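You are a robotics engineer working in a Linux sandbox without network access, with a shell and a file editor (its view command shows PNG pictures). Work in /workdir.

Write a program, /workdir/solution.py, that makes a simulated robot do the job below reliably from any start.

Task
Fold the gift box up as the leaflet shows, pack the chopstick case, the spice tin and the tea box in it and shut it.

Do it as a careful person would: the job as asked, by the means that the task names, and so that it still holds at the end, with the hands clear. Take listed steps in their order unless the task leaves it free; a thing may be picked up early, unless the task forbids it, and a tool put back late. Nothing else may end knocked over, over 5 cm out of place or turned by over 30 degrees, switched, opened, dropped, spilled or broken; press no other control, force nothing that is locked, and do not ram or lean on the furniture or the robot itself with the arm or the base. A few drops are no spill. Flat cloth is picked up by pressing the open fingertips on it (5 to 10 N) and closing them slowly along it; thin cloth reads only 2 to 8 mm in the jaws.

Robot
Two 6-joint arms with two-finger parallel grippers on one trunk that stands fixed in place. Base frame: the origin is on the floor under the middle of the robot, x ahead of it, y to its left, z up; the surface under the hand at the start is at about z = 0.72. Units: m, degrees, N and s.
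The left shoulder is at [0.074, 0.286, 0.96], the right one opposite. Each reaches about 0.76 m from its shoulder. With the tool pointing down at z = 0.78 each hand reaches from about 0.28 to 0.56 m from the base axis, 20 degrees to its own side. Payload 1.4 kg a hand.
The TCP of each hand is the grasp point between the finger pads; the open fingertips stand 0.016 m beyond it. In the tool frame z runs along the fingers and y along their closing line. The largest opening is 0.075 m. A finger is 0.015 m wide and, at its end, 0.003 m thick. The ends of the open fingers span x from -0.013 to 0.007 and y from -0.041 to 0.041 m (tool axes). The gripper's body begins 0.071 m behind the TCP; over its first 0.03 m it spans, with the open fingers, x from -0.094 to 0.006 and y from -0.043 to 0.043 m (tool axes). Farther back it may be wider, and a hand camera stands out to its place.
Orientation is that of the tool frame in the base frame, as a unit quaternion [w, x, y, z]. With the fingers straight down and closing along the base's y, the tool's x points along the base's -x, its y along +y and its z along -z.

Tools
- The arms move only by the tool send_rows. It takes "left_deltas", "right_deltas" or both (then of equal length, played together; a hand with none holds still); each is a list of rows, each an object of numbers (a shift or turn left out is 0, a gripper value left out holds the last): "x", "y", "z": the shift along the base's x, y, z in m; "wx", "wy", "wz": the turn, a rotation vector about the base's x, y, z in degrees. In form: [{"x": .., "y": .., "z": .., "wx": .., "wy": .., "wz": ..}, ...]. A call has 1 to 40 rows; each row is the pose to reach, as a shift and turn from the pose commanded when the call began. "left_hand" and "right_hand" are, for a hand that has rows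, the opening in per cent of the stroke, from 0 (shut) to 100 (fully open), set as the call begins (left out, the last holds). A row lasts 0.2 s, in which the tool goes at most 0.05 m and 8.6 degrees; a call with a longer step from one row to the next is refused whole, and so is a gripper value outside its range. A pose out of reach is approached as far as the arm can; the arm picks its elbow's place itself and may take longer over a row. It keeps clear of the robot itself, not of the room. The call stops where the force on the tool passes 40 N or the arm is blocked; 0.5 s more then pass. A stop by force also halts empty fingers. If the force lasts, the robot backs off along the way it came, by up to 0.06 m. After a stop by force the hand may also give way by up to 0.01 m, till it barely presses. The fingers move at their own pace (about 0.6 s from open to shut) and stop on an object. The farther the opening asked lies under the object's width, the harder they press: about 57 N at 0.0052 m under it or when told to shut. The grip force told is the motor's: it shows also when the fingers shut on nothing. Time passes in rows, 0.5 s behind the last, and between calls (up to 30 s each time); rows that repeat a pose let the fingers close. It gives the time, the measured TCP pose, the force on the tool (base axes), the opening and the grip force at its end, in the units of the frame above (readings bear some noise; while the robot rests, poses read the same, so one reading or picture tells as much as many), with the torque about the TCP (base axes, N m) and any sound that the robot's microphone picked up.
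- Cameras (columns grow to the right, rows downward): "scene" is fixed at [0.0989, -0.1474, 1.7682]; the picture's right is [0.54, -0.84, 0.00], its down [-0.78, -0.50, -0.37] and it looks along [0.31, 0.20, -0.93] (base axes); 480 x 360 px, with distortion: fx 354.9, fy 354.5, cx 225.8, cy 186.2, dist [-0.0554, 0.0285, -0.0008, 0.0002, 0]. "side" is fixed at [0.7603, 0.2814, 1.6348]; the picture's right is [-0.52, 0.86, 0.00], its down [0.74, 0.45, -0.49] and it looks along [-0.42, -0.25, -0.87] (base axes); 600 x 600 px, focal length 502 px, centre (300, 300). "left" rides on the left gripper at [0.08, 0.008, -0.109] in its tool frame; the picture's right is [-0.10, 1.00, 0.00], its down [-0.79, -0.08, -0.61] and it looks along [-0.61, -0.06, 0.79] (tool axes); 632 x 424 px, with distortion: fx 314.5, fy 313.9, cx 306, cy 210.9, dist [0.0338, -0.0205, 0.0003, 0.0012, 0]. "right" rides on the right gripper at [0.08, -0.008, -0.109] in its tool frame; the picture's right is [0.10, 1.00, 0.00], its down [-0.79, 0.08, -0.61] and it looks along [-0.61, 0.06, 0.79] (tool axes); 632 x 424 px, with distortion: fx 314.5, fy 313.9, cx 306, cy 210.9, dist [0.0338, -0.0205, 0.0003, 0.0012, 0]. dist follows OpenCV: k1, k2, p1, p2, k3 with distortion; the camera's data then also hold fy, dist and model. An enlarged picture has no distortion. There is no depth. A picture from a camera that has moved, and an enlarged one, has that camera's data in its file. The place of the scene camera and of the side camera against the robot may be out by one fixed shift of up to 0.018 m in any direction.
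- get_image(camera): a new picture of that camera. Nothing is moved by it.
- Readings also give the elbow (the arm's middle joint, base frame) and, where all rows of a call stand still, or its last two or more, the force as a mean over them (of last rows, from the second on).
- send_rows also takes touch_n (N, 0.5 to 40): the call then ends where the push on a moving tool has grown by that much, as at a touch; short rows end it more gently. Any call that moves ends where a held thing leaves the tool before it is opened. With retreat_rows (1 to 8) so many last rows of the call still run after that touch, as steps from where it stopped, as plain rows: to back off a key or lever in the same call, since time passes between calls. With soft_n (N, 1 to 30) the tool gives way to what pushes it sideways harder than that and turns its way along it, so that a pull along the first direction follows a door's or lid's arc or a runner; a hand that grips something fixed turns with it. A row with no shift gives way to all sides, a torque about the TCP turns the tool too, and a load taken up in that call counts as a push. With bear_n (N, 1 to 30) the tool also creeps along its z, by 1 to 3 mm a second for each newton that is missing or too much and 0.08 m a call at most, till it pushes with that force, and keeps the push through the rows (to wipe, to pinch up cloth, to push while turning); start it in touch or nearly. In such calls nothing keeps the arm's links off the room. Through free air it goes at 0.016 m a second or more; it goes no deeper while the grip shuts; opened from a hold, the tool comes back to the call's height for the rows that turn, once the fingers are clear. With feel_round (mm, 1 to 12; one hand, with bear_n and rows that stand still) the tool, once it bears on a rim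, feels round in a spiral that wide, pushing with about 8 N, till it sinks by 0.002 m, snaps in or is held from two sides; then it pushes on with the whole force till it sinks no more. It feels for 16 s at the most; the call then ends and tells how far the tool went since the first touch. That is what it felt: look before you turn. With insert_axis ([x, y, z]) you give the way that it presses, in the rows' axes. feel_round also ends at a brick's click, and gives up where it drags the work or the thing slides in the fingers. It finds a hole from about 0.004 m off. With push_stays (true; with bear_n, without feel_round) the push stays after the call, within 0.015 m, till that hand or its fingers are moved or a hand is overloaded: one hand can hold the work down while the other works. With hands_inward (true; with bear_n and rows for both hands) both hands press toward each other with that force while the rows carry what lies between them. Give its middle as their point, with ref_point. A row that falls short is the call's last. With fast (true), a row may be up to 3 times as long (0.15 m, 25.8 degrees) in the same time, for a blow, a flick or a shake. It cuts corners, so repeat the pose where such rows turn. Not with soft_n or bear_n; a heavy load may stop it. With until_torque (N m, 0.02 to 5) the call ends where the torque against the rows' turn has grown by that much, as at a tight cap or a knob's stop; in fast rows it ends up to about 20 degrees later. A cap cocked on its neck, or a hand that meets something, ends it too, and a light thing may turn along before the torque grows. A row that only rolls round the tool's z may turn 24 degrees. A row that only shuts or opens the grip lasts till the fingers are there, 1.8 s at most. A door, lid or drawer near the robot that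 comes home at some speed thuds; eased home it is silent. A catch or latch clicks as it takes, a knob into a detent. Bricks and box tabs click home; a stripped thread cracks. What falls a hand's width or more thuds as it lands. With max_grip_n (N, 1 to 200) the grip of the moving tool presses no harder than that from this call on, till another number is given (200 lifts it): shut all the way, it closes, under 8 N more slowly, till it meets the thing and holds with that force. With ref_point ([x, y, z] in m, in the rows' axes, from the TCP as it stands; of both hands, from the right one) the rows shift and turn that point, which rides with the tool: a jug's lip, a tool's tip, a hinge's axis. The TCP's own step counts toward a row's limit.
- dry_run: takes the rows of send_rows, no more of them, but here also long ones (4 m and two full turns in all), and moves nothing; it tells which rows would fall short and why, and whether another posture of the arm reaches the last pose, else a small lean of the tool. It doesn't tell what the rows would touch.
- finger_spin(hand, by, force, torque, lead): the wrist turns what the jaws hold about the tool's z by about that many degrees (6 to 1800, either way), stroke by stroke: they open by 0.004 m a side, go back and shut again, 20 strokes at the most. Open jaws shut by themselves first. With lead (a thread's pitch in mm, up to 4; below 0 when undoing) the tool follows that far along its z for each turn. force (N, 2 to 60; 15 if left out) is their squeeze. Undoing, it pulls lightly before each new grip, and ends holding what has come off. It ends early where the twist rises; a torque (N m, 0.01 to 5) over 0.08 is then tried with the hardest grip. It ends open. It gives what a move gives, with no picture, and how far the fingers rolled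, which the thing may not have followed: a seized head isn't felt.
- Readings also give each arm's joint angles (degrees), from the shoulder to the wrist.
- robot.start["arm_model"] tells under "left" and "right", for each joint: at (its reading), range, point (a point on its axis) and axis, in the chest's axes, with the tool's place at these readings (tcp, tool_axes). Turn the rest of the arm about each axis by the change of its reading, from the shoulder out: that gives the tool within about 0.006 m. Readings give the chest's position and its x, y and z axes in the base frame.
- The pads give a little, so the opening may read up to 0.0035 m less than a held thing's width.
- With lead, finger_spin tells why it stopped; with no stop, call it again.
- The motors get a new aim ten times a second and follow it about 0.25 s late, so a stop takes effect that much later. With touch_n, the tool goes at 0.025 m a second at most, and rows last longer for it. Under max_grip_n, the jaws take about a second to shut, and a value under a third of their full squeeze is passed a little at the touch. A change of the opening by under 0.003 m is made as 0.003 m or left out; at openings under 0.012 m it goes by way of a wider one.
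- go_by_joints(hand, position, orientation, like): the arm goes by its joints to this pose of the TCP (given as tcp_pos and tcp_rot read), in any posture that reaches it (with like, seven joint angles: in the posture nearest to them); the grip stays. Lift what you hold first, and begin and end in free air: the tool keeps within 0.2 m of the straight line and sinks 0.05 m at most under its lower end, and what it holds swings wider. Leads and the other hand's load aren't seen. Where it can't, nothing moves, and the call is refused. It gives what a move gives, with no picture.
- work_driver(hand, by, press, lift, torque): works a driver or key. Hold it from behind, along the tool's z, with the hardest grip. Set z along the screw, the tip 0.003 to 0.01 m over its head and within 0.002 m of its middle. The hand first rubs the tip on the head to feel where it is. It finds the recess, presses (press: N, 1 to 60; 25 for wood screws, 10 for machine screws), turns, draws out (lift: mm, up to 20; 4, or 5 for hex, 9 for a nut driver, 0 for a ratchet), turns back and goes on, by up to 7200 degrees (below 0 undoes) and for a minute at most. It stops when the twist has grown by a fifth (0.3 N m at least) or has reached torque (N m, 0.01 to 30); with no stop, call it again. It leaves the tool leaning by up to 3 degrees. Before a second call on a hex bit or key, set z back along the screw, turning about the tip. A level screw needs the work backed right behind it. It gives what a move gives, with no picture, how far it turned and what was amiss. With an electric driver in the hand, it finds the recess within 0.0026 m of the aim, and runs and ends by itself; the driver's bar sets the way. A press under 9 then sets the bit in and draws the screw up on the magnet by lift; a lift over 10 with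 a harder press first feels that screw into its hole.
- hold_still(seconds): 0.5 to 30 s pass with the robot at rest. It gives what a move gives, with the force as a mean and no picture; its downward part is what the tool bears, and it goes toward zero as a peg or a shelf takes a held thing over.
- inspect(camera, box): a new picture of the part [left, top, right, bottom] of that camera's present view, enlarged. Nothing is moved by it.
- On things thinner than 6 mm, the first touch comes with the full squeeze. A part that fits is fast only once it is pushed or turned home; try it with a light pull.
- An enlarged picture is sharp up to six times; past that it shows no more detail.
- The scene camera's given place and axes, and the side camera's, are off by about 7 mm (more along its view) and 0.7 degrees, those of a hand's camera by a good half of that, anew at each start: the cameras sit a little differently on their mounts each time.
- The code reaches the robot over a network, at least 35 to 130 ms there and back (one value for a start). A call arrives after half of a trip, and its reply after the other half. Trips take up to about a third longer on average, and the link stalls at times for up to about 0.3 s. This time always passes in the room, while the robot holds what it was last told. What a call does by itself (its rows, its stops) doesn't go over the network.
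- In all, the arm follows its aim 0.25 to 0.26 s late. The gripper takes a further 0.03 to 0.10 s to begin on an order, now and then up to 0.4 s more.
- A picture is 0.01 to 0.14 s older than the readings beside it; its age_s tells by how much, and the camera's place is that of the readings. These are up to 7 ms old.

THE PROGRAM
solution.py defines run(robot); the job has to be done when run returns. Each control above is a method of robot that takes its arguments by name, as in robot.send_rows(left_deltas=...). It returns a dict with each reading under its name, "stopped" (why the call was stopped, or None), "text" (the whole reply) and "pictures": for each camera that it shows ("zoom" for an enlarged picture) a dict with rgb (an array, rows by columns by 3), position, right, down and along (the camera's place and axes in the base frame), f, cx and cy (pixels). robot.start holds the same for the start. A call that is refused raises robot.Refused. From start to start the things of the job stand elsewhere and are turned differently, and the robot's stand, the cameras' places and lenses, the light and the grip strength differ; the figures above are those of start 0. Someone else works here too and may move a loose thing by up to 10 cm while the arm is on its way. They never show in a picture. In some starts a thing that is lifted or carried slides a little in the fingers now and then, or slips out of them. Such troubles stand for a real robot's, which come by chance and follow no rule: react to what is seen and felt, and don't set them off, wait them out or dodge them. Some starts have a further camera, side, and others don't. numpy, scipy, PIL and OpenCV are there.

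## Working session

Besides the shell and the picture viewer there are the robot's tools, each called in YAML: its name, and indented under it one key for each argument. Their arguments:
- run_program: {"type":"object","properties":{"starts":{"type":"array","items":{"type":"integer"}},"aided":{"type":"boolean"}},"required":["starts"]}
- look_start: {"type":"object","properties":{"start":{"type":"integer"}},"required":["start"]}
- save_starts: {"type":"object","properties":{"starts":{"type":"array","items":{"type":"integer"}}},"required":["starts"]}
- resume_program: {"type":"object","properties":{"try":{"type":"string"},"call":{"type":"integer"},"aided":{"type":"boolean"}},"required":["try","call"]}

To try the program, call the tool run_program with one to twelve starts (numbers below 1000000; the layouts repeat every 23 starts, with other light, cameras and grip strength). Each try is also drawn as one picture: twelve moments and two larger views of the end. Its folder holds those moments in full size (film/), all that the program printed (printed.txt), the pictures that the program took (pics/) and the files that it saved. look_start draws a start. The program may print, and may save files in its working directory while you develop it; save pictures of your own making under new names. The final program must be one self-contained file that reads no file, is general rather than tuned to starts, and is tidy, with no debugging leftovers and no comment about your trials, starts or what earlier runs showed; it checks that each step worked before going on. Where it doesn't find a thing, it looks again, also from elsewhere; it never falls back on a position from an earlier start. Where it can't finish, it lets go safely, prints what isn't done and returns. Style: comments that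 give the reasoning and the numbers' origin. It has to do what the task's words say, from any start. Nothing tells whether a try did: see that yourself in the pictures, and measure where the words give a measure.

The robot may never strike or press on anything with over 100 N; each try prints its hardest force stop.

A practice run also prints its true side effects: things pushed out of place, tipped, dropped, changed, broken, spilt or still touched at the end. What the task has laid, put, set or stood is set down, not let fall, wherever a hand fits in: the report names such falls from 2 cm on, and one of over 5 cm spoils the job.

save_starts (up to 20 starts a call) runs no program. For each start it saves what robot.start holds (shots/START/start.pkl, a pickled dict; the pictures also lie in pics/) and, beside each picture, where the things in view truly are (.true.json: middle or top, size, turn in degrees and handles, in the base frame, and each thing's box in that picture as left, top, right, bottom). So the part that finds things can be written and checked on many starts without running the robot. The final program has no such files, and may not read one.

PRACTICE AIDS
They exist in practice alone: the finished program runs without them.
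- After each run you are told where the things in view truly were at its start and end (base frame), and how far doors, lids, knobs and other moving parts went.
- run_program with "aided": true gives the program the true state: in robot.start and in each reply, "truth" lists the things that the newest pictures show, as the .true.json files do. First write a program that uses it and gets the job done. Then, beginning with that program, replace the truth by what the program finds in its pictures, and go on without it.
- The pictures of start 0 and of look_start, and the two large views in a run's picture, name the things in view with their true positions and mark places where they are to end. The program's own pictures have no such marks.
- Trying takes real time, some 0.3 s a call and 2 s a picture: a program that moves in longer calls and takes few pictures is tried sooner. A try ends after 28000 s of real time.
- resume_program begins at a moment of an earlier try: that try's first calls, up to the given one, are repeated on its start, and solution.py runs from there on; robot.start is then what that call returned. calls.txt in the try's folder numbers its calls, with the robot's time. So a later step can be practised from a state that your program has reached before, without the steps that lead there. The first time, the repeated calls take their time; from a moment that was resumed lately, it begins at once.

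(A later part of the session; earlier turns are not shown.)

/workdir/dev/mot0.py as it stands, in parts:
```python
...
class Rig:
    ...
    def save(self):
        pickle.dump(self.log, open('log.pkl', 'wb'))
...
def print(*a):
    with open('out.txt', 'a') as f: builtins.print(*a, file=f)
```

```bash
cd /workdir && cat src/d_arm.py src/e_rig.py
```

```text
# -------------------------------------------------------------------------------------------------------------- one arm

class Chain:
    """Kinematics of one arm, from the robot's arm_model. Of the seven joints listed there, the third is fixed."""
    LIVE = [0, 1, 3, 4, 5, 6]

    def __init__(self, start, hand):
        model, chest = start['arm_model'][hand], np.array(start['chest position'])
        self.at, self.range, self.point, self.axis = (
            np.array(model[key], float)[self.LIVE] for key in ('at', 'range', 'point', 'axis'))
        self.point, self.axis = self.point + chest, unit(self.axis)
        self.range[2, 0] = 18  # with less bend the elbow is all but straight, and may flip
        x, _, z = np.array(model['tool_axes'])
        self.tool = pose(model['tcp'] + chest, axes(z, x))

    def links(self, q):
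        """The TCP's pose, and a point on and the direction of each joint's axis."""
        T, points, directions = np.eye(4), [], []
        for point, axis, angle in zip(self.point, self.axis, q - self.at):
            points.append(apply(T, point))
            directions.append(T[:3, :3] @ axis)
            T = T @ turn(point, axis, angle)
        return T @ self.tool, np.array(points), np.array(directions)

    def jacobian(self, q):
        T, points, directions = self.links(q)
        return T, np.vstack([np.cross(directions, T[:3, 3] - points).T, directions.T])

    def solve(self, goal, q, zero):
        """The joints for a pose, by damped least squares from q on, and what is left to go (a radian as 0.2 m).

        zero shifts the joints' ranges; a joint that runs into its limit is taken out of the step.
        """
        scale, (low, high) = np.array([1, 1, 1, .2, .2, .2]), self.range.T + zero
        for _ in range(40):
            T, J = self.jacobian(q)
            error = np.r_[(goal - T)[:3, 3], rad(rotv(goal @ inv(T)))] * scale
            if norm(error) < 2e-4:
                break
            J = J * scale[:, None]
            for _ in range(2):
                step = deg(J.T @ np.linalg.solve(J @ J.T + 1e-4 * np.eye(6), error))
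                J = J * np.where(step > 0, q < high, q > low)
            if abs(step).max() < .005:
                break
            q = np.clip(q + step * min(1, 25 / abs(step).max()), low, high)
        return q, norm(error)


TIP = pose(.016 * UP)  # hand poses are those of the fingertips, which stand 16 mm beyond the TCP

# The joints of this type of arm, from shoulder to wrist. The first four rows are identified from how a joint's
# reading trails its command, the last two from how the hand's camera moves against the readings.
STIFF = rad([80, 80, 80, 15, 10, 10])           # N m for each degree between command and reading
RUB = np.array([.4, .62, .62, .8, .8, 1])       # degrees by which friction holds a joint back,
RUB_LOAD = np.array([0, .09, .08, .3, 1.1, 0])  # and so many more for each N m of weight on it
SAG = np.array([0, -.2, -.12, -.08, 0, 0])      # degrees of command that make up for a steady droop
FLEX = np.array([0, .065, .03, .45, .9, 0])     # degrees for each N m that it bends unseen by the reading
LASH = np.array([.18, .09, .03, .05, .1, .11])  # half its backlash in degrees

SWEEP = np.array([1, 1, .8, .6, .5, .75])  # weighs a degree of each joint by how much of the arm it swings


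class Arm:
    """One arm; s is 1 for the right and -1 for the left.

    q holds the joints as read, goal the joints as wanted, and sent the TCP pose last commanded. way tells in which
    sense each joint last moved, force the force and torque that the hand is set to exert. load is the item in the
    jaws, posed in the fingertips' frame, and source the hand's pose where it was taken.
    """
    # cal holds the errors of the six joints' zeros, then of the arm's base and of the camera's mount, each as a shift
    # in mm and a turn. The spreads follow the tolerances in the robot's description; the base pitches under the arm.
    GUESS = np.array([0.] * 6 + [0, 0, 0, 0, -.9, 0] + [0] * 6)
    SPREAD = np.array([1, 1, 1, 4, 3, 3] + [20, 20, 15, .4, .4, 1] + [3, 3, 4, .4, .4, .4])

    def __init__(self, start, s):
        self.s, self.hand = s, SIDE[s]
        self.chain = Chain(start, self.hand)
        self.cal, self.sights = self.GUESS.copy(), []
        self.way, self.force = np.zeros(6), np.zeros(6)
        self.read(start)
        self.sent, self.goal = self.tcp, self.q
        self.mount = inv(self.tcp @ TIP) @ View(start['pictures'][self.hand]).T
        # Parked, the hand waits beside its shoulder, clear of the work and of the scene camera's view of it.
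        self.park = pose((.25, -.5 * s, .93), axes((.2, .25 * s, -1), vec(-.8, -s)))
        self.load = self.source = None

    def read(self, reply):
        w, x, y, z = reply[self.hand + '_tcp_rot']
        self.tcp = pose(reply[self.hand + '_tcp_pos'], Rotation.from_quat([x, y, z, w]).as_matrix())
        self.q = np.array(reply[self.hand + '_joint angles'])[Chain.LIVE]
        self.width = reply[self.hand + '_grip_width']

    def weight(self, q):
        """Gravity's torque on each joint. The links' masses are estimates; FLEX and RUB_LOAD are scaled to them."""
        T, P, A = self.chain.links(q)
        centres = np.array([P[0], (P[1] + P[2]) / 2, (P[2] + P[3]) / 2, P[4], P[5], apply(T, mm(-35, 0, -85))])
        masses = np.array([0, 1.3, .9, .45, .35, .6])
        lever = np.array([masses[j:] @ (centres[j:] - P[j]) for j in range(6)])
        return 9.81 * (lever[:, 0] * A[:, 1] - lever[:, 1] * A[:, 0])

    @property
    def base(self):
        """The pose that takes the arm's own frame to the common one."""
        return pose(self.cal[6:9] / 1e3) @ turn(self.chain.point[0], self.cal[9:12], 1)

    @property
    def eye(self):
        """The camera's pose in the fingertips' frame."""
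        return self.mount @ pose(self.cal[12:15] / 1e3, rotm(self.cal[15:]))

    def tip_at(self, q, way=0):
        """Where the fingertips truly are when the joints read q."""
        return self.base @ self.chain.links(q + self.cal[:6] + FLEX * self.weight(q) - LASH * way)[0] @ TIP

    @property
    def tip(self):
        return self.tip_at(self.q, self.way)

    @property
    def wanted(self):
        return self.tip_at(self.goal)

    @property
    def parked(self):
        return gap(self.wanted, self.park)[0] < .01

    @property
    def laden(self):
        """Whether the load is still in the jaws. The pads give by up to 3.5 mm, so 6 mm less means that it is gone."""
        return self.load is not None and self.width > self.load.width - .006

    def outward(self, point):
        """The level line from the arm's base to a point."""
        return (point - apply(self.base, self.chain.point[0])) * (1, 1, 0)

    def solve(self, T, near=(35, 45, 80, 50, 90, 0)):
        """The inverse of tip_at, and its error. near picks the posture: unless given, elbow up and hand down."""
        zero = self.cal[:6]
        q, error = self.chain.solve(inv(self.base) @ T @ inv(TIP), near + zero, zero)
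        return q - zero - FLEX * self.weight(q), error

    def room(self, T):
        """Degrees to the nearest joint limit at this pose; -1 if it is out of reach."""
        q, error = self.solve(T)
        return -1 if error > 1e-3 else min((q - self.chain.range[:, 0]).min(), (self.chain.range[:, 1] - q).min())

    def spheres(self, q, width):
        """Centres and radii of spheres that cover the arm; the first twelve are the fingers.

        The hand's (x, y, z, radius in mm from the fingertips) follow the gripper's given sizes and its outline: two
        triangular fingers, the body, its motor, and the camera on its stalk.
        """
        T, P, A = self.chain.links(q + self.cal[:6])
        w = width * 500
        jaw = [(-2, w + 1, -7, 8), (-9, w + 2, -24, 14), (-8, w + 6, -48, 15), (-36, w + 6, -50, 16),
               (-55, w + 8, -66, 18), (-12, w + 8, -68, 18)] + [(x, 25 + w / 2, -88, 22) for x in (-14, -44, -74)]
        hand = np.array([(x, s * y, z, r) for x, y, z, r in jaw for s in (-1, 1)]
                        + [(-14, 0, -88, 22), (-44, 0, -120, 32), (-44, 0, -160, 34), (85, 0, -132, 26)]
                        + [(x, 0, -138, 14) for x in (5, 30, 55)]) / 1e3
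        motor = A[4] * np.sign(A[4] @ np.cross(P[4] - P[3], np.cross(UP, P[3] - P[0])))  # sticks out of the wrist
        links = np.vstack([np.linspace(P[4] + .06 * motor, P[4], 3), (P[3] + P[4]) / 2,
                           np.linspace(P[3], P[2], 6), np.linspace(P[2], P[1], 6)[1:4]])
        return (np.vstack([apply(self.base @ T @ TIP, hand[:, :3]), apply(self.base, links)]),
                np.r_[hand[:, 3], [.04] * len(links)])

    def calibrate(self):
        """Fit the arm's errors to its sights of the flat box. Gives each sight's misfit in standard deviations."""
        def misfit(cal):
            self.cal = cal
            errors, base, eye = [(cal - self.GUESS) / self.SPREAD], self.base, TIP @ self.eye
            for q, T, weights in self.sights:
                E = inv(T) @ base @ self.chain.links(q + cal[:6])[0] @ eye
                e = weights @ np.r_[E[:3, 3], rotv(E)]
                errors.append(e / (1 + e @ e / 30) ** .25)  # so that one false sight can't spoil the rest
            return np.concatenate(errors)

        best = least_squares(misfit, self.cal, method='lm', xtol=1e-4, ftol=1e-4).x
        return norm(misfit(best)[18:].reshape(-1, 6), axis=1)


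# ------------------------------------------------------------------------------------------------ both arms and cameras

class Mover:
    """Moves both arms among the things on the table."""

    def __init__(self, robot):
        self.robot = robot
        self.arm = {s: Arm(robot.start, s) for s in SIDE}
        self.both = tuple(self.arm.values())
        self.box = Solid('gift box', PANELS, CARD, 0.)
        self.items = {name: Item(name) for name in GOODS}
        self.heard = []   # the sounds that the microphone has picked up
        self.moving = []  # the arms that moved last

    def call(self, control, **arguments):
        """Call one of the robot's controls, and take in its readings."""
        try:
            reply = getattr(self.robot, control)(**arguments)
        except self.robot.Refused as refusal:
            raise Failed(str(refusal)) from refusal
        self.heard += re.findall(r'\w+', ' '.join(re.findall(r'heard:(.*)', reply['text'])))
        if 'left_tcp_pos' in reply:
            for a in self.both:
                a.read(reply)
        return reply

    def move(self, paths, speed=.18, spin=40, jaws=(), rest=1, squeeze=None):
        """Take each arm in paths straight through its marks, the arms in step with each other.

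        A mark is a pose, or a tuple of a pose, the force to exert there and perhaps a torque; a path is a mark or a
        list of them. speed and spin are per second, and forces change by 25 N a second at most. jaws gives arms'
        openings, squeeze limits their grip, and the last pose is held for rest rows more.
        """
        marks, self.moving = {}, list(paths)
        for a, path in paths.items():
            path = [m if isinstance(m, tuple) else (m,) for m in (path if isinstance(path, list) else [path])]
            marks[a] = [(a.wanted, a.force)] + [(T, np.concatenate([*load, np.zeros(6)])[:6]) for T, *load in path]
        steps = {a: [] for a in paths}
        for i in range(max(map(len, marks.values())) - 1):
            legs = {a: (m + m[-1:] * (i + 1))[i:i + 2] for a, m in marks.items()}
            longest = np.max([(*gap(A, B), norm(G - F)) for (A, F), (B, G) in legs.values()], 0)
            count = max(1, int(np.ceil(max(longest / (speed, spin, 25)) / .2)))  # a row lasts 0.2 s
            for a, ((A, F), (B, G)) in legs.items():
                steps[a] += [(blend(A, B, t), F + t * (G - F)) for t in np.arange(1, count + 1) / count]
        rows, ends = {a: [] for a in paths}, {}
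        for a in paths:
            q, way = a.goal, a.way
            stuck = q if a.force.any() else a.q - LASH * way
            for T, F in steps[a]:
                q, error = a.solve(T, q)
                if error > 3e-3:
                    raise Failed(f'the {a.hand} hand cannot reach')
                # Each joint's command leads by its share of the force, and by its friction in the sense that it
                # moves. Moves no larger than the backlash don't count as a change of sense.
                going = abs(q - stuck) > .12
                way, stuck = np.where(going, np.sign(q - stuck), way), np.where(going, q, stuck)
                wrench = np.r_[F[:3], F[3:] + np.cross(T[:3, :3] @ TIP[:3, 3], F[:3])]
                lead = a.chain.jacobian(q)[1].T @ wrench / STIFF + way * (RUB + RUB_LOAD * abs(a.weight(q)) + LASH)
                rows[a].append(a.chain.links(q + SAG + lead)[0])
            rows[a] += rows[a][-1:] * rest
            ends[a] = q, way, F
        for a in paths:
            a.goal, a.way, a.force = ends[a]
        options = {a.hand + '_hand': float(np.clip(width / STROKE * 100, 0, 100)) for a, width in dict(jaws).items()}
        self.play(rows, dict(options, max_grip_n=squeeze) if squeeze else options)

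    def play(self, rows, options):
        """Send each arm's TCP poses, within the limits of send_rows: 40 rows a call, 0.05 m and 8.6 degrees a row."""
        count = max(map(len, rows.values()))
        # An arm that only presses repeats its command, so that it keeps its force.
        rows = {a: rows.get(a, [a.sent] * count) for a in self.both if a in rows or a.force.any()}
        queue = [[a.sent for a in rows]]
        for row in zip(*rows.values()):
            last = queue[-1]
            parts = int(np.max([np.divide(gap(A, B), (.049, 8.4)) for A, B in zip(last, row)])) + 1
            queue += [[blend(A, B, (i + 1) / parts) for A, B in zip(last, row)] for i in range(parts)]
        batch = dict(zip(rows, zip(*queue[1:41])))
        keys = 'x', 'y', 'z', 'wx', 'wy', 'wz'
        reply = self.call('send_rows', **options, **{
            a.hand + '_deltas': [dict(zip(keys, np.r_[(T - a.sent)[:3, 3], rotv(T @ inv(a.sent))].tolist()))
                                 for T in poses] for a, poses in batch.items()})
        stopped, done = reply['stopped'], 40
        for a in self.both:  # a stop sets both hands' commands to where they are
            a.sent = a.tcp if stopped else batch.get(a, [a.sent])[-1]
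        if stopped and 'held thing left' in stopped and not any(a.load for a in rows):
            # Nothing is carried, so a panel has only slid out from between the fingers: go on from that row.
            row = re.search(r'row (\d+)', stopped)
            done = int(row[1]) if row else done
        elif stopped or 'out of reach' in reply['text']:
            for a in self.both:
                a.sent, a.goal, a.force = a.tcp, a.q, np.zeros(6)
            raise Failed(stopped or 'a hand fell short')
        if queue[done + 1:]:
            self.play(dict(zip(rows, map(list, zip(*queue[done + 1:])))), options)

    @staticmethod
    def confirm(a, limit):
        """A fingertip that stays over so many mm from its aim has jammed on something, or slipped off it.

        The arm gives about 4 mm to a newton, so the limit stands for the force that a step may need.
        """
        if gap(a.tip, a.wanted)[0] > limit / 1e3:
            raise Failed(f'the {a.hand} hand is off its path')

    def set_jaws(self, a, width, squeeze=None, rest=2):
        self.move({a: (a.wanted, a.force)}, jaws={a: width}, squeeze=squeeze, rest=rest)

    def grip(self, a, squeeze):
        """Shut the jaws, and wait till they stand."""
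        for _ in range(8):
            width = a.width
            self.set_jaws(a, 0, squeeze)
            if a.width > width - .0005:
                return

    def rise(self, a, height):
        """Stop pressing, and go straight to this height over the table."""
        self.move({a: [a.wanted, raised(a.wanted, TABLE + height - a.wanted[2, 3])]})

    def gauge(self, a, width, ignore=None):
        """A function of the joints: the arm's distance to the things, the table, the trunk and the other arm."""
        other = self.arm[-a.s]
        others, sizes = other.spheres(other.q, other.width)
        things = [t for t in (self.box, *self.items.values()) if t.T is not None and t.name != ignore]
        tree = cKDTree(np.vstack([t.cloud() for t in things] + [vec(0)]))
        beam, half = apply(a.base, (0, 0, .855)), (.18, .42, .035)  # the trunk's cross beam, under the shoulders

        def clearance(q):
            P, r = a.spheres(q, width)
            if a.load:
                load = apply(a.tip_at(q) @ a.load.T, a.load.spine)
                P, r = np.vstack([P, load]), np.r_[r, [.03] * len(load)]
            to_trunk = norm(np.maximum(abs(P - beam) - half, 0), axis=1)
            to_other = (norm(P[:, None] - others, axis=2) - sizes).min(1)
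            return np.array([(tree.query(P)[0] - r).min(), (P[:, 2] - r).min() - TABLE,
                             (to_trunk - r).min() - .005, (to_other - r)[12:].min() - .02])

        return clearance

    def reach(self, a, goal, width=None):
        """Go to a pose round all obstacles: the shortest free way through a random web of postures."""
        if a.room(goal) < 0:
            raise Failed(f'the {a.hand} hand cannot reach')
        clearance, other = self.gauge(a, max(a.width, width or 0)), self.arm[-a.s]
        nodes, random = [a.goal, a.solve(goal)[0]], np.random.default_rng(0)
        to_things, _, _, to_other = clearance(nodes[1])
        if to_things < -.009:  # more than the spheres stand out from the hand
            raise Failed(f'something is in the way of the {a.hand} hand')
        if to_other < .01 and not other.force.any() and not other.parked:
            self.park(other)
            return self.reach(a, goal, width)
        ends = [(q, clearance(q) - .003) for q in nodes]

        def free(q):
            """18 mm, which covers the arm's lag. The ends may be closer, if each degree from them gains a mm."""
            need = np.min([least + max(0, norm((q - end) * SWEEP) - 4) / 1e3 for end, least in ends], 0)
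            return (clearance(q) >= np.minimum(need, .018)).all()

        nodes += [a.solve(raised(T, up) @ pose(-back * UP))[0] for T in (a.wanted, goal)
                  for up, back in ((.04, 0), (.09, 0), (0, .05), (.05, .05))] + [a.solve(a.park)[0]]
        for i, j in random.integers(len(nodes), size=(60, 2)):
            q = nodes[i] + random.uniform() * (nodes[j] - nodes[i]) + random.normal(0, (14, 12, 12, 20, 20, 35))
            nodes.append(np.clip(q, *(a.chain.range + (4, -4)).T))
        heap, seen = [(0, 0, 0, [a.goal])], set()
        while heap:  # Dijkstra's method; a leg is checked, every 2 degrees, only when its turn comes
            cost, i, _, path = heapq.heappop(heap)
            leg = np.linspace(nodes[i], path[-1], int(abs((nodes[i] - path[-1]) * SWEEP).max() / 2) + 1, False)
            if i in seen or not all(map(free, leg)):
                continue
            seen.add(i)
            path = path + [*leg[::3][::-1]]
            if i == 1:
                return self.move({a: [a.tip_at(q) for q in path[2:-1]] + [goal]}, .2,
                                 jaws={} if width is None else {a: width})
            for j in set(range(len(nodes))) - seen:
                heapq.heappush(heap, (cost + norm((nodes[j] - nodes[i]) * SWEEP) + 3, j, i, path))
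        raise Failed(f'the {a.hand} hand finds no free way')

    def park(self, *arms):
        for a in arms or self.both:
            if not a.parked:
                self.reach(a, a.park)


class Rig(Mover):
    """Brings the cameras and the arms into one frame, and keeps track of the box."""

    def __init__(self, robot):
        super().__init__(robot)
        self.scene = View(robot.start['pictures']['scene'])
        self.skew = np.eye(4)  # corrects the scene camera's given pose
        self.wood = {}         # the table's colour in each camera
        self.bounds = None     # see table_bounds
        self.locked = set()    # the sides whose tabs have clicked
        self.doubts = []       # for each group of hinges worked on since the last look, the angles they may have now

    @property
    def home(self):
        """Where the robot stands in the common frame."""
        return mm(*np.mean([a.cal[6:8] for a in self.both], 0))

    @property
    def site(self):
        """Where the flat box is worked on: amid both hands' reach, and with its base and walls on the table."""
        return vec(max(self.home[0] + .385, self.bounds[0] + .1), self.home[1], TABLE)

    def view(self, camera, reply):
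        view = View(next(iter(reply['pictures'].values())))
        view.T = next((a.tip @ a.eye for a in self.both if a.hand == camera), self.skew @ view.T)
        if camera not in self.wood:
            self.wood[camera] = view.wood()
        view.balance(self.wood[camera])
        for a in self.both:
            view.hide(*a.spheres(a.q, a.width))
        return view

    def look(self, camera):
        return self.view(camera, self.call('get_image', camera=camera))

    def zoom(self, thing, margin):
        """The scene camera's enlarged picture of a thing and so much around it; 60 pixels are the sixfold limit."""
        points = np.vstack([thing.cloud() + margin * vec(*cos_sin(angle)) for angle in range(0, 360, 45)])
        pixels = self.scene.project(apply(inv(self.skew), points))
        low = np.clip(pixels.min(0), 0, self.scene.size - 60)
        box = np.r_[low, np.clip(pixels.max(0), low + 60, self.scene.size)]
        return self.view('scene', self.call('inspect', camera='scene', box=box.astype(int).tolist()))

    def watch(self, a, point, sideways=False):
        """A hand camera's picture from 0.32 m, with the point 18 degrees off the tool's axis: above the fingers."""
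        out = unit(a.outward(point))
        for slope in .3, .5, .8, 1.2:
            R = axes(slope * out - UP, vec(0, -a.s) if sideways else -out)
            T = pose(point - R @ (vec(-.1, 0, .3) + a.mount[:3, 3]), R)
            if a.room(T) > 8 and self.gauge(a, 0)(a.solve(T)[0])[:3].min() > .02:
                self.reach(a, T, 0)
                break
        view = self.look(a.hand)
        self.park(a)
        return view

    def find_blank(self):
        """Find the flat box, if need be with the hands' cameras too. Its known size and flatness then give the scene
        camera's height and tilt. Where that camera sees it fixes the common frame."""
        self.move({a: a.park for a in self.both})
        views, middle = [self.look('scene')], vec(.45, 0, TABLE)
        self.bounds = table_bounds(views[0])
        for a in None, *self.both:
            if a:
                views.append(self.watch(a, middle))
            box = search(views, self.box.posed(pose(middle)), (.25, .35), range(0, 360, 5), .005)[0]
            view = self.zoom(box, .03)
            given = inv(self.skew) @ view.T
            box = fit([view], box, (20, 12, 6, 4, 3, 3), camera=(.012,) * 3 + (.7,) * 3)
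            if box.share >= .4:
                self.box, self.skew = box, view.T @ inv(given)
                return
        raise Failed('the flat box is not in view')

    def sight(self, a):
        """Find from the flat box's outline where the hand's camera is, and refit the arm's errors.

        For the first two sights the hand may be some degrees out, so these begin with a wide search.
        """
        view, wide = self.look(a.hand), len(a.sights) < 2
        if wide:
            view.T = self.box.T @ inv(search([view], self.box, (.08, .08), range(-12, 13, 3))[0].T) @ view.T
        box = fit([view], self.box, (40, 30) * wide + (25, 15, 8, 4, 3, 3), (0,) * 6, camera=(.05,) * 3 + (15,) * 3)
        log('sight', box.points, box.share)
        if box.points > 70 and box.share > .5:
            # The joints' play adds some tenths of a mm and a tenth of a degree to the picture's own error.
            doubt = np.linalg.inv(box.information) + np.diag([.0004] * 3 + [.12] * 3) ** 2
            a.sights.append((a.q + FLEX * a.weight(a.q) - LASH * a.way, view.T,
                             np.linalg.cholesky(np.linalg.inv(doubt)).T))
            a.calibrate()

    def calibrate(self, a):
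        """Sight the flat box from eight postures as unlike as can be: 48 numbers for the arm's 18 errors.

        It holds only if six sights agree and the box has lain still meanwhile.
        """
        random = np.random.default_rng(0)
        for _ in range(4):
            before, middle = self.box.T, apply(self.box.T, mm(0, 50))
            a.sights, poses, clearance = [], [], self.gauge(a, 0)
            for _ in range(2000):  # hands that point down, ahead and inward, as they will at work
                c, s = cos_sin(random.uniform(-40, 140))
                R = axes((random.uniform(-.4, .9), a.s * random.uniform(-.3, 1.1), -1), (-c, -a.s * s, 0))
                gaze = R @ (-.4, 0, .9)
                eye = middle + vec(*random.uniform(-.06, .06, 2)) - gaze * random.uniform(.22, .3)
                T = pose(eye - R @ a.mount[:3, 3], R)
                if gaze[2] < -.6 and T[1, 3] * a.s < .1 and T[0, 3] < .5 and a.room(T) > 12:
                    q = a.solve(T)[0]
                    if clearance(q).min() > .05:
                        poses.append((T, q))
                if len(poses) == 40:
                    break
            else:
                raise Failed(f'the {a.hand} hand cannot get a view of the box')
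            tour = [min(poses, key=lambda p: abs(p[1] - a.q).sum())]
            while len(tour) < 8:
                tour.append(max(poses, key=lambda p: min(norm(p[1] - q) for _, q in tour)))
            while tour:
                tour.sort(key=lambda p: -abs(p[1] - a.q).max())
                T = tour.pop()[0]
                if a.room(T) > 4:
                    self.reach(a, T, 0)
                    self.sight(a)
            self.park(a)
            self.study()
            moved, turned = gap(before, self.box.T)
            log('cal', a.hand, a.cal, a.calibrate(), moved * 1e3, turned)
            if moved < .002 and turned < 1 and (a.calibrate() < 8).sum() >= 6:
                return
            a.cal = a.GUESS.copy()
        raise Failed(f'the {a.hand} arm could not be calibrated')

    def fitted(self, box, views, hinges=()):
        """Fit the box's place, these hinges and those of the big panels that have left the table and can sway."""
        walls = () if self.locked else ('front wall', 'back wall')
        swaying = [name for name in (*walls, 'lid', 'tuck flap') if box.angle[name] and name not in hinges]
        return fit(views, box, (24, 16, 10, 6, 4, 3), hinges=(*swaying, *hinges))

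    def locate(self, hinges=(), views=()):
        """Find the box again near where it was. Where the arms hide most of it, their own cameras help.

        A true fit finds most of the outline and a false one little of it, so 40 per cent tells them apart.
        """
        box = self.fitted(self.box, views or [self.zoom(self.box, .04)], hinges)
        if box.points < 100 and not views:
            views = [self.zoom(self.box, .04)] + [self.look(a.hand) for a in self.both if not a.parked]
            box = max(box, self.fitted(self.box, views), key=lambda seen: seen.points * (seen.share >= .4))
        if box.share < .4 or box.points < 40:
            raise Failed('the box is not where and as it should be')
        self.box = box

    def resolve(self, views):
        """Settle the doubts about the hinges."""
        self.box = self.fitted(self.box, views)
        for ranges in self.doubts:
            self.box = scan(views, self.box, ranges)
        self.locate([name for ranges in self.doubts for name in ranges], views)
        self.doubts = []

    def study(self):
        """Look at the box with the hands parked. If it is gone or in doubt, look from either side as well.

        From the sides the box stands against bare wood. The search covers the 10 cm by which it may have been moved.
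        """
        self.park()
        if not self.doubts:
            with contextlib.suppress(Failed):
                return self.locate()
        views, around = [self.zoom(self.box, .14)], ((.13, .13), range(-48, 49, 4))
        for a in self.both:
            points = search(views, self.box, *around)[0].cloud()
            views.append(self.watch(a, (points.min(0) + points.max(0)) / 2, sideways=True))
        guesses = self.box, search(views, self.box, *around)[0]
        self.box = max((self.fitted(box, views) for box in guesses), key=lambda seen: seen.points)
        self.resolve(views[1:] + [self.zoom(self.box, .04)])

    def recheck(self):
        """The box may have been moved while a hand was on its way. Up to 8 mm the hand's last stretch can follow."""
        before = self.box.T
        self.locate()
        if np.greater(gap(before, self.box.T), (.008, 3)).any():
            raise Failed('the box has been moved')
```

```bash
cd /workdir && grep -n "def \|^class " src/g_job.py && sed -n '/def stray/,/def wing/p' src/g_job.py | head -80 && sed -n '/^class Job/,$p' src/g_job.py && cat src/h_run.py
```

```text
5:class Creaser(Packer):
13:    def at(self, p, lean, camera, pad=(0,)):
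21:    def push(self, *force):
25:    def expect(self, angles):
29:    def require(self, least, *panels):
34:    def survey(self):
44:    def presser(a, p):
50:    def drag(self):
96:    def raise_edge(self, lifter, panel, x, hinge, length):
105:        def finger(r, z):
109:        def held(shift, z):
113:        def force(outward, up):
135:    def edges(self):
144:    def walls(self):
154:        def finger(y, z, lean):
157:        def behind(w, r, angle, lean=45):
196:class Folder(Creaser):
200:    def stand(self):
205:    def astride(self, p, pitch, lean=0):
209:    def let_go(self, a):
215:    def shift(self, slack=1):
249:    def pinch_over(self, a, panel, hinge, attitude):
258:        def behind(angle, width, r=35, force=0):
276:    def back_ear(self, a):
281:        def behind(angle, r=35):
296:    def ears(self, s):
305:        def inside(y, z):
308:        def hold(y):
331:    def clamp(self, s):
339:        def end(z):
342:        def prod(x, y, z):
372:    def roll(self, s, strip):
379:        def finger(x, z, lean, width=0, y=-3):
383:        def behind(r, angle, width=0):
388:        def over(angle, lean):
419:    def lock(self, s):
444:    def side(self, s):
470:class Closer(Folder):
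473:    def stray(self):
487:    def tidy(self):
511:    def on_tuck(self, a, back=0, angles=()):
516:    def hold_tuck(self, a, squeeze):
523:    def wing(self, s):
543:    def tuck(self):
561:    def shut(self):
570:        def touch(panel, r, angles, pitch, pad, force):
576:        def face(lid, tuck, width, force):
579:        def top(lid, pitch, width, force):
582:        def follow(width, *path, limit=16):
621:class Job(Closer):
624:    def withdraw(self):
651:    def attempt(self, step, *arguments):
    def stray(self):
        """An item that lies where the tuck flap will come down, 7 mm along the front wall, or a wing; if any does."""
        views = [self.watch(a, apply(self.box.T, mm(0, 40, 20)), sideways=True) for a in self.both]
        for name in reversed(self.PLACES):
            self.spot(self.items[name], views, .03)
            item = self.items[name]
            x, y, _ = apply(inv(self.box.T) @ item.T, item.corners[0]).T * 1e3
            log('corners', x, y)
            if y.min() < -48 or abs(x).max() > 77:
                return item
            for view in views:  # it hides those under it
                view.hide(apply(item.T, item.spine), [item.width / 2 + .003] * len(item.spine))
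        return None

    def tidy(self):
        """Put stray items back in their places. They are gripped: drawn under a fingertip they'd take the box along."""
        a = self.arm[1]
        for item in itertools.islice(iter(self.stray, None), 4):
            now, place = inv(self.box.T) @ item.T, self.PLACES[item.name][0]
            x, y = now[:2, 3] * 1e3
            if item.name == 'chopstick case':
                T = self.at((x, y, 28), (0, 15), (a.s,))
            else:  # at y = -24 the leaning fingers just fit between the case and the front wall
                x -= (y + 24) * np.clip(now[0, 0] / now[1, 0], -1, 1)
                T = self.astride((x, -24, 12), 25)
            end = pose(self.push(place[0] - x, place[1] - y) / 1e3) @ T
            self.reach(a, raised(T, .06), item.width + .012)
            self.recheck()
            self.move({a: T}, .04)
            say(self, 'on it')
            self.confirm(a, 12)
            self.grip(a, 12)
            self.move({a: [raised(T, .002), raised(end, .002), end]}, .03)
            say(self, 'back')
            self.set_jaws(a, item.width + .008, rest=3)
            self.rise(a, .085)
            self.study()

    def on_tuck(self, a, back=0, angles=()):
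        """A grip on the tuck flap's corner, or so far short of it, as it is or with these angles of lid and flap."""
        frame = self.box.posed(angles=zip(('lid', 'tuck flap'), angles)).frames()['tuck flap']
        return frame @ pose(mm(48 * a.s, 262, CARD / 2), axes((-.8 * a.s, -.6, 0), vec(0, 1))) @ pose(-back * UP)

    def hold_tuck(self, a, squeeze):
        self.shift(1 if a.room(self.on_tuck(a)) > 5 else .5)
        self.reach(a, self.on_tuck(a, .05), .05)
        self.recheck()
        self.move({a: [self.on_tuck(a, .05), self.on_tuck(a)]}, .08)
        self.grip(a, squeeze)

    def wing(self, s):
class Job(Closer):
    """Takes a step again when it has failed."""

    def withdraw(self):
        """Let go safely and park, first the hand that moved last, while the other still holds the box.

        A load is set down where it was taken, and never let fall from more than 4 cm. As any of these moves may be
        stopped in its turn, they are repeated.
        """
        anyway = contextlib.suppress(Failed)
        for _ in range(4):
            for a in sorted(self.both, key=lambda arm: arm not in self.moving):
                if a.parked:
                    continue
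                with anyway:
                    self.move({a: a.tip})
                    if a.laden:
                        self.put(a, a.source, .025)
                if a.laden and a.tip[2, 3] > TABLE + .04:
                    continue
                a.load = None
                with anyway:
                    self.set_jaws(a, STROKE if a.width > .0005 else .012, rest=6)
                with anyway:
                    self.move({a: raised(a.wanted, .03) @ pose(-.03 * UP)}, .08)
                    self.rise(a, max(.13, a.wanted[2, 3] - TABLE))
            for a in self.both:
                with anyway:
                    self.park(a)

    def attempt(self, step, *arguments):
        """Up to five goes at a step, each from the state in which the box is then seen. Tells whether one worked."""
        for count in range(5):
            try:
                if count and step != self.survey:
                    self.study()
                step(*arguments)
                return True
            except (Failed, ValueError, cv2.error) as reason:  # a picture that shows nothing can trip the numerics
                print(f'{step.__name__}: {reason}')
                self.withdraw()
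        return False


def run(robot):
    job = Job(robot)
    steps = [('find the things', job.survey),
             ('raise the ends of the flat box', job.edges),
             ('fold up the front and the back wall', job.walls),
             *((f'fold in the {SIDE[s]} ears', job.ears, s) for s in (-1, 1)),
             *((f'roll in the {SIDE[s]} side wall', job.side, s) for s in (1, -1)),
             *((f'pack the {name}', job.pack, name) for name in job.PLACES),
             ('clear the way for the flaps', job.tidy),
             *((f'fold the {SIDE[s]} wing', job.wing, s) for s in (1, -1)),
             ('fold the tuck flap', job.tuck),
             ('shut the lid', job.shut)]
    try:
        while steps and job.attempt(*steps[0][1:]):
            del steps[0]
    finally:
        job.withdraw()
        print('Not done: ' + '; '.join(step[0] for step in steps) if steps else 'The box is folded, packed and shut.')
```

```bash
cd /workdir && python3 - <<'E'
from PIL import Image
d='runs/116_start1030/pics/'
n=['084_zoom','085_left','100_zoom','106_zoom','107_left','117_zoom','121_left','141_left','160_left']
W=420;H=290
im=Image.new('RGB',(W*3,H*3))
for i,k in enumerate(n):
    p=Image.open(d+k+'.png').convert('RGB');p.thumbnail((W,H));im.paste(p,(i%3*W,i//3*H))
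im.save('dev/t.png')
E
```

```text
(no output)
```

View /workdir/dev/t.png

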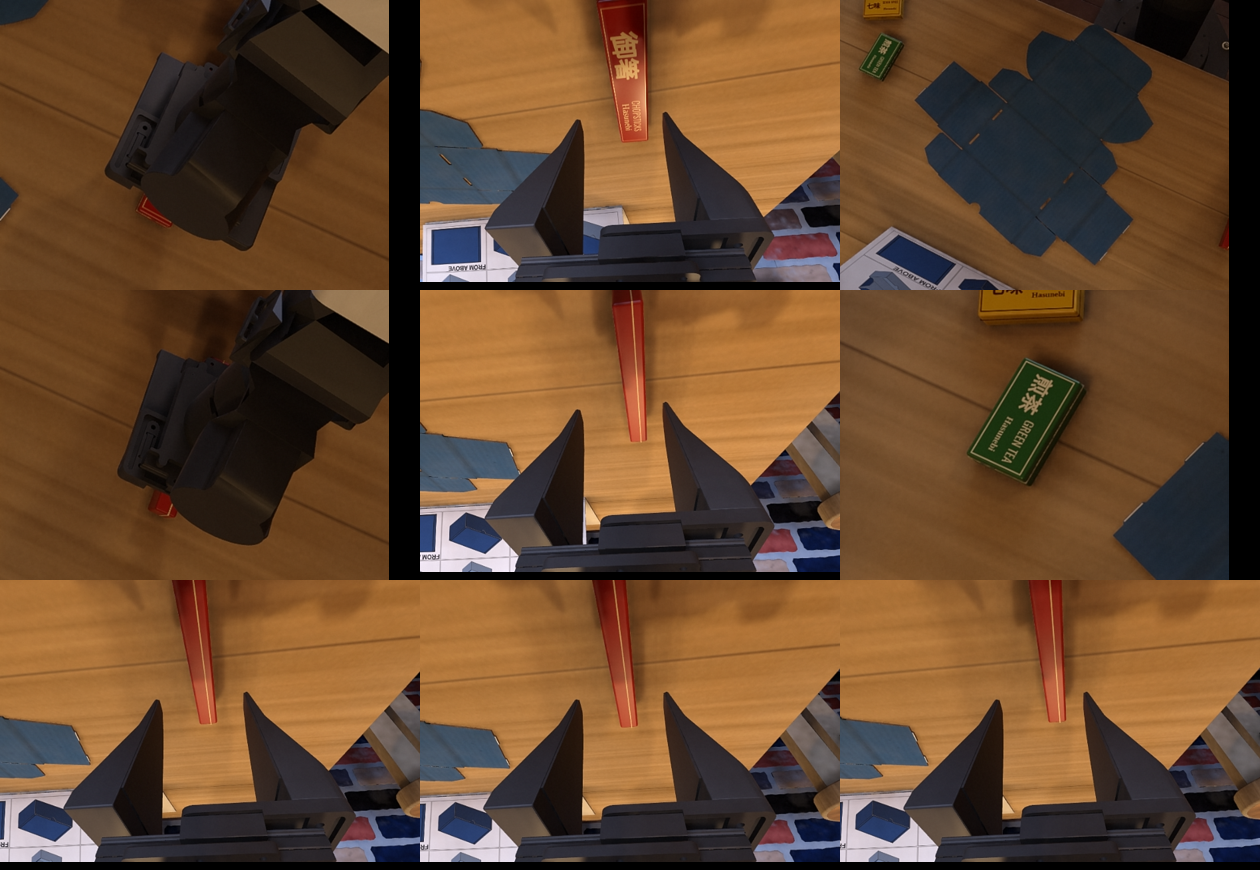

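```bash
cd /workdir && grep -l "left the tool\|slipped out" runs/*/printed.txt | tr '\n' ' '; echo; grep -H "^[a-z]*: .*\(left the tool\|slipped out\|not caught\)" runs/*/printed.txt | cut -c1-170; ls runs/116_start1020/film; python3 -c "
from PIL import Image
print(Image.open('runs/116_start1020/film.png').size, Image.open('runs/116_start1020/film/00_0s.png').size)"; ls runs/116_start1020/pics | tail -8
```

```text
runs/116_start1030/printed.txt 
runs/116_start1030/printed.txt:edges: stopped in row 8 (left hand): the held thing left the tool; the commanded pose is now the measured one
runs/116_start1030/printed.txt:edges: the chopstick case was not caught
runs/116_start1030/printed.txt:edges: the chopstick case was not caught
runs/116_start1030/printed.txt:edges: the chopstick case was not caught
00_0s.png
01_14s.png
02_73s.png
03_114s.png
04_167s.png
05_266s.png
06_374s.png
07_579s.png
08_687s.png
09_809s.png
10_1006s.png
11_1145s.png
(1280, 1000) (640, 400)
547_zoom.json
547_zoom.png
549_left.json
549_left.png
552_right.json
552_right.png
554_zoom.json
554_zoom.png
```

```bash
cd /workdir && ls runs | wc -l; ls -d runs/*/ | sed 's/_start.*//' | sort | uniq -c | tail -22 | tr '\n' ' '; cat > dev/ends.py <<'E'
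import sys,glob
from PIL import Image, ImageDraw
run=sys.argv[1]
ds=sorted(glob.glob(f'/workdir/runs/{run}_start*'))
W,H=400,268
im=Image.new('RGB',(W*4,H*((len(ds)+3)//4)))
for i,d in enumerate(ds):
    f=sorted(glob.glob(d+'/pics/*_'+(sys.argv[2] if len(sys.argv)>2 else 'right')+'.png'),key=lambda s:int(s.split('/')[-1].split('_')[0]))[-1]
    p=Image.open(f).convert('RGB');p.thumbnail((W,H));ImageDraw.Draw(p).text((4,4),d.split('start')[-1],fill='white');im.paste(p,(i%4*W,i//4*H))
im.save('/workdir/dev/t.png')
E
python3 dev/ends.py 116
```

```text
218
      1 runs/095      12 runs/096       1 runs/097       1 runs/098       1 runs/099       1 runs/100       1 runs/101       1 runs/102       1 runs/103      12 runs/104       1 runs/105      12 runs/106       1 runs/107       1 runs/108      12 runs/109       1 runs/110       1 runs/111       1 runs/112       1 runs/113       1 runs/114       1 runs/115      12 runs/116 
```

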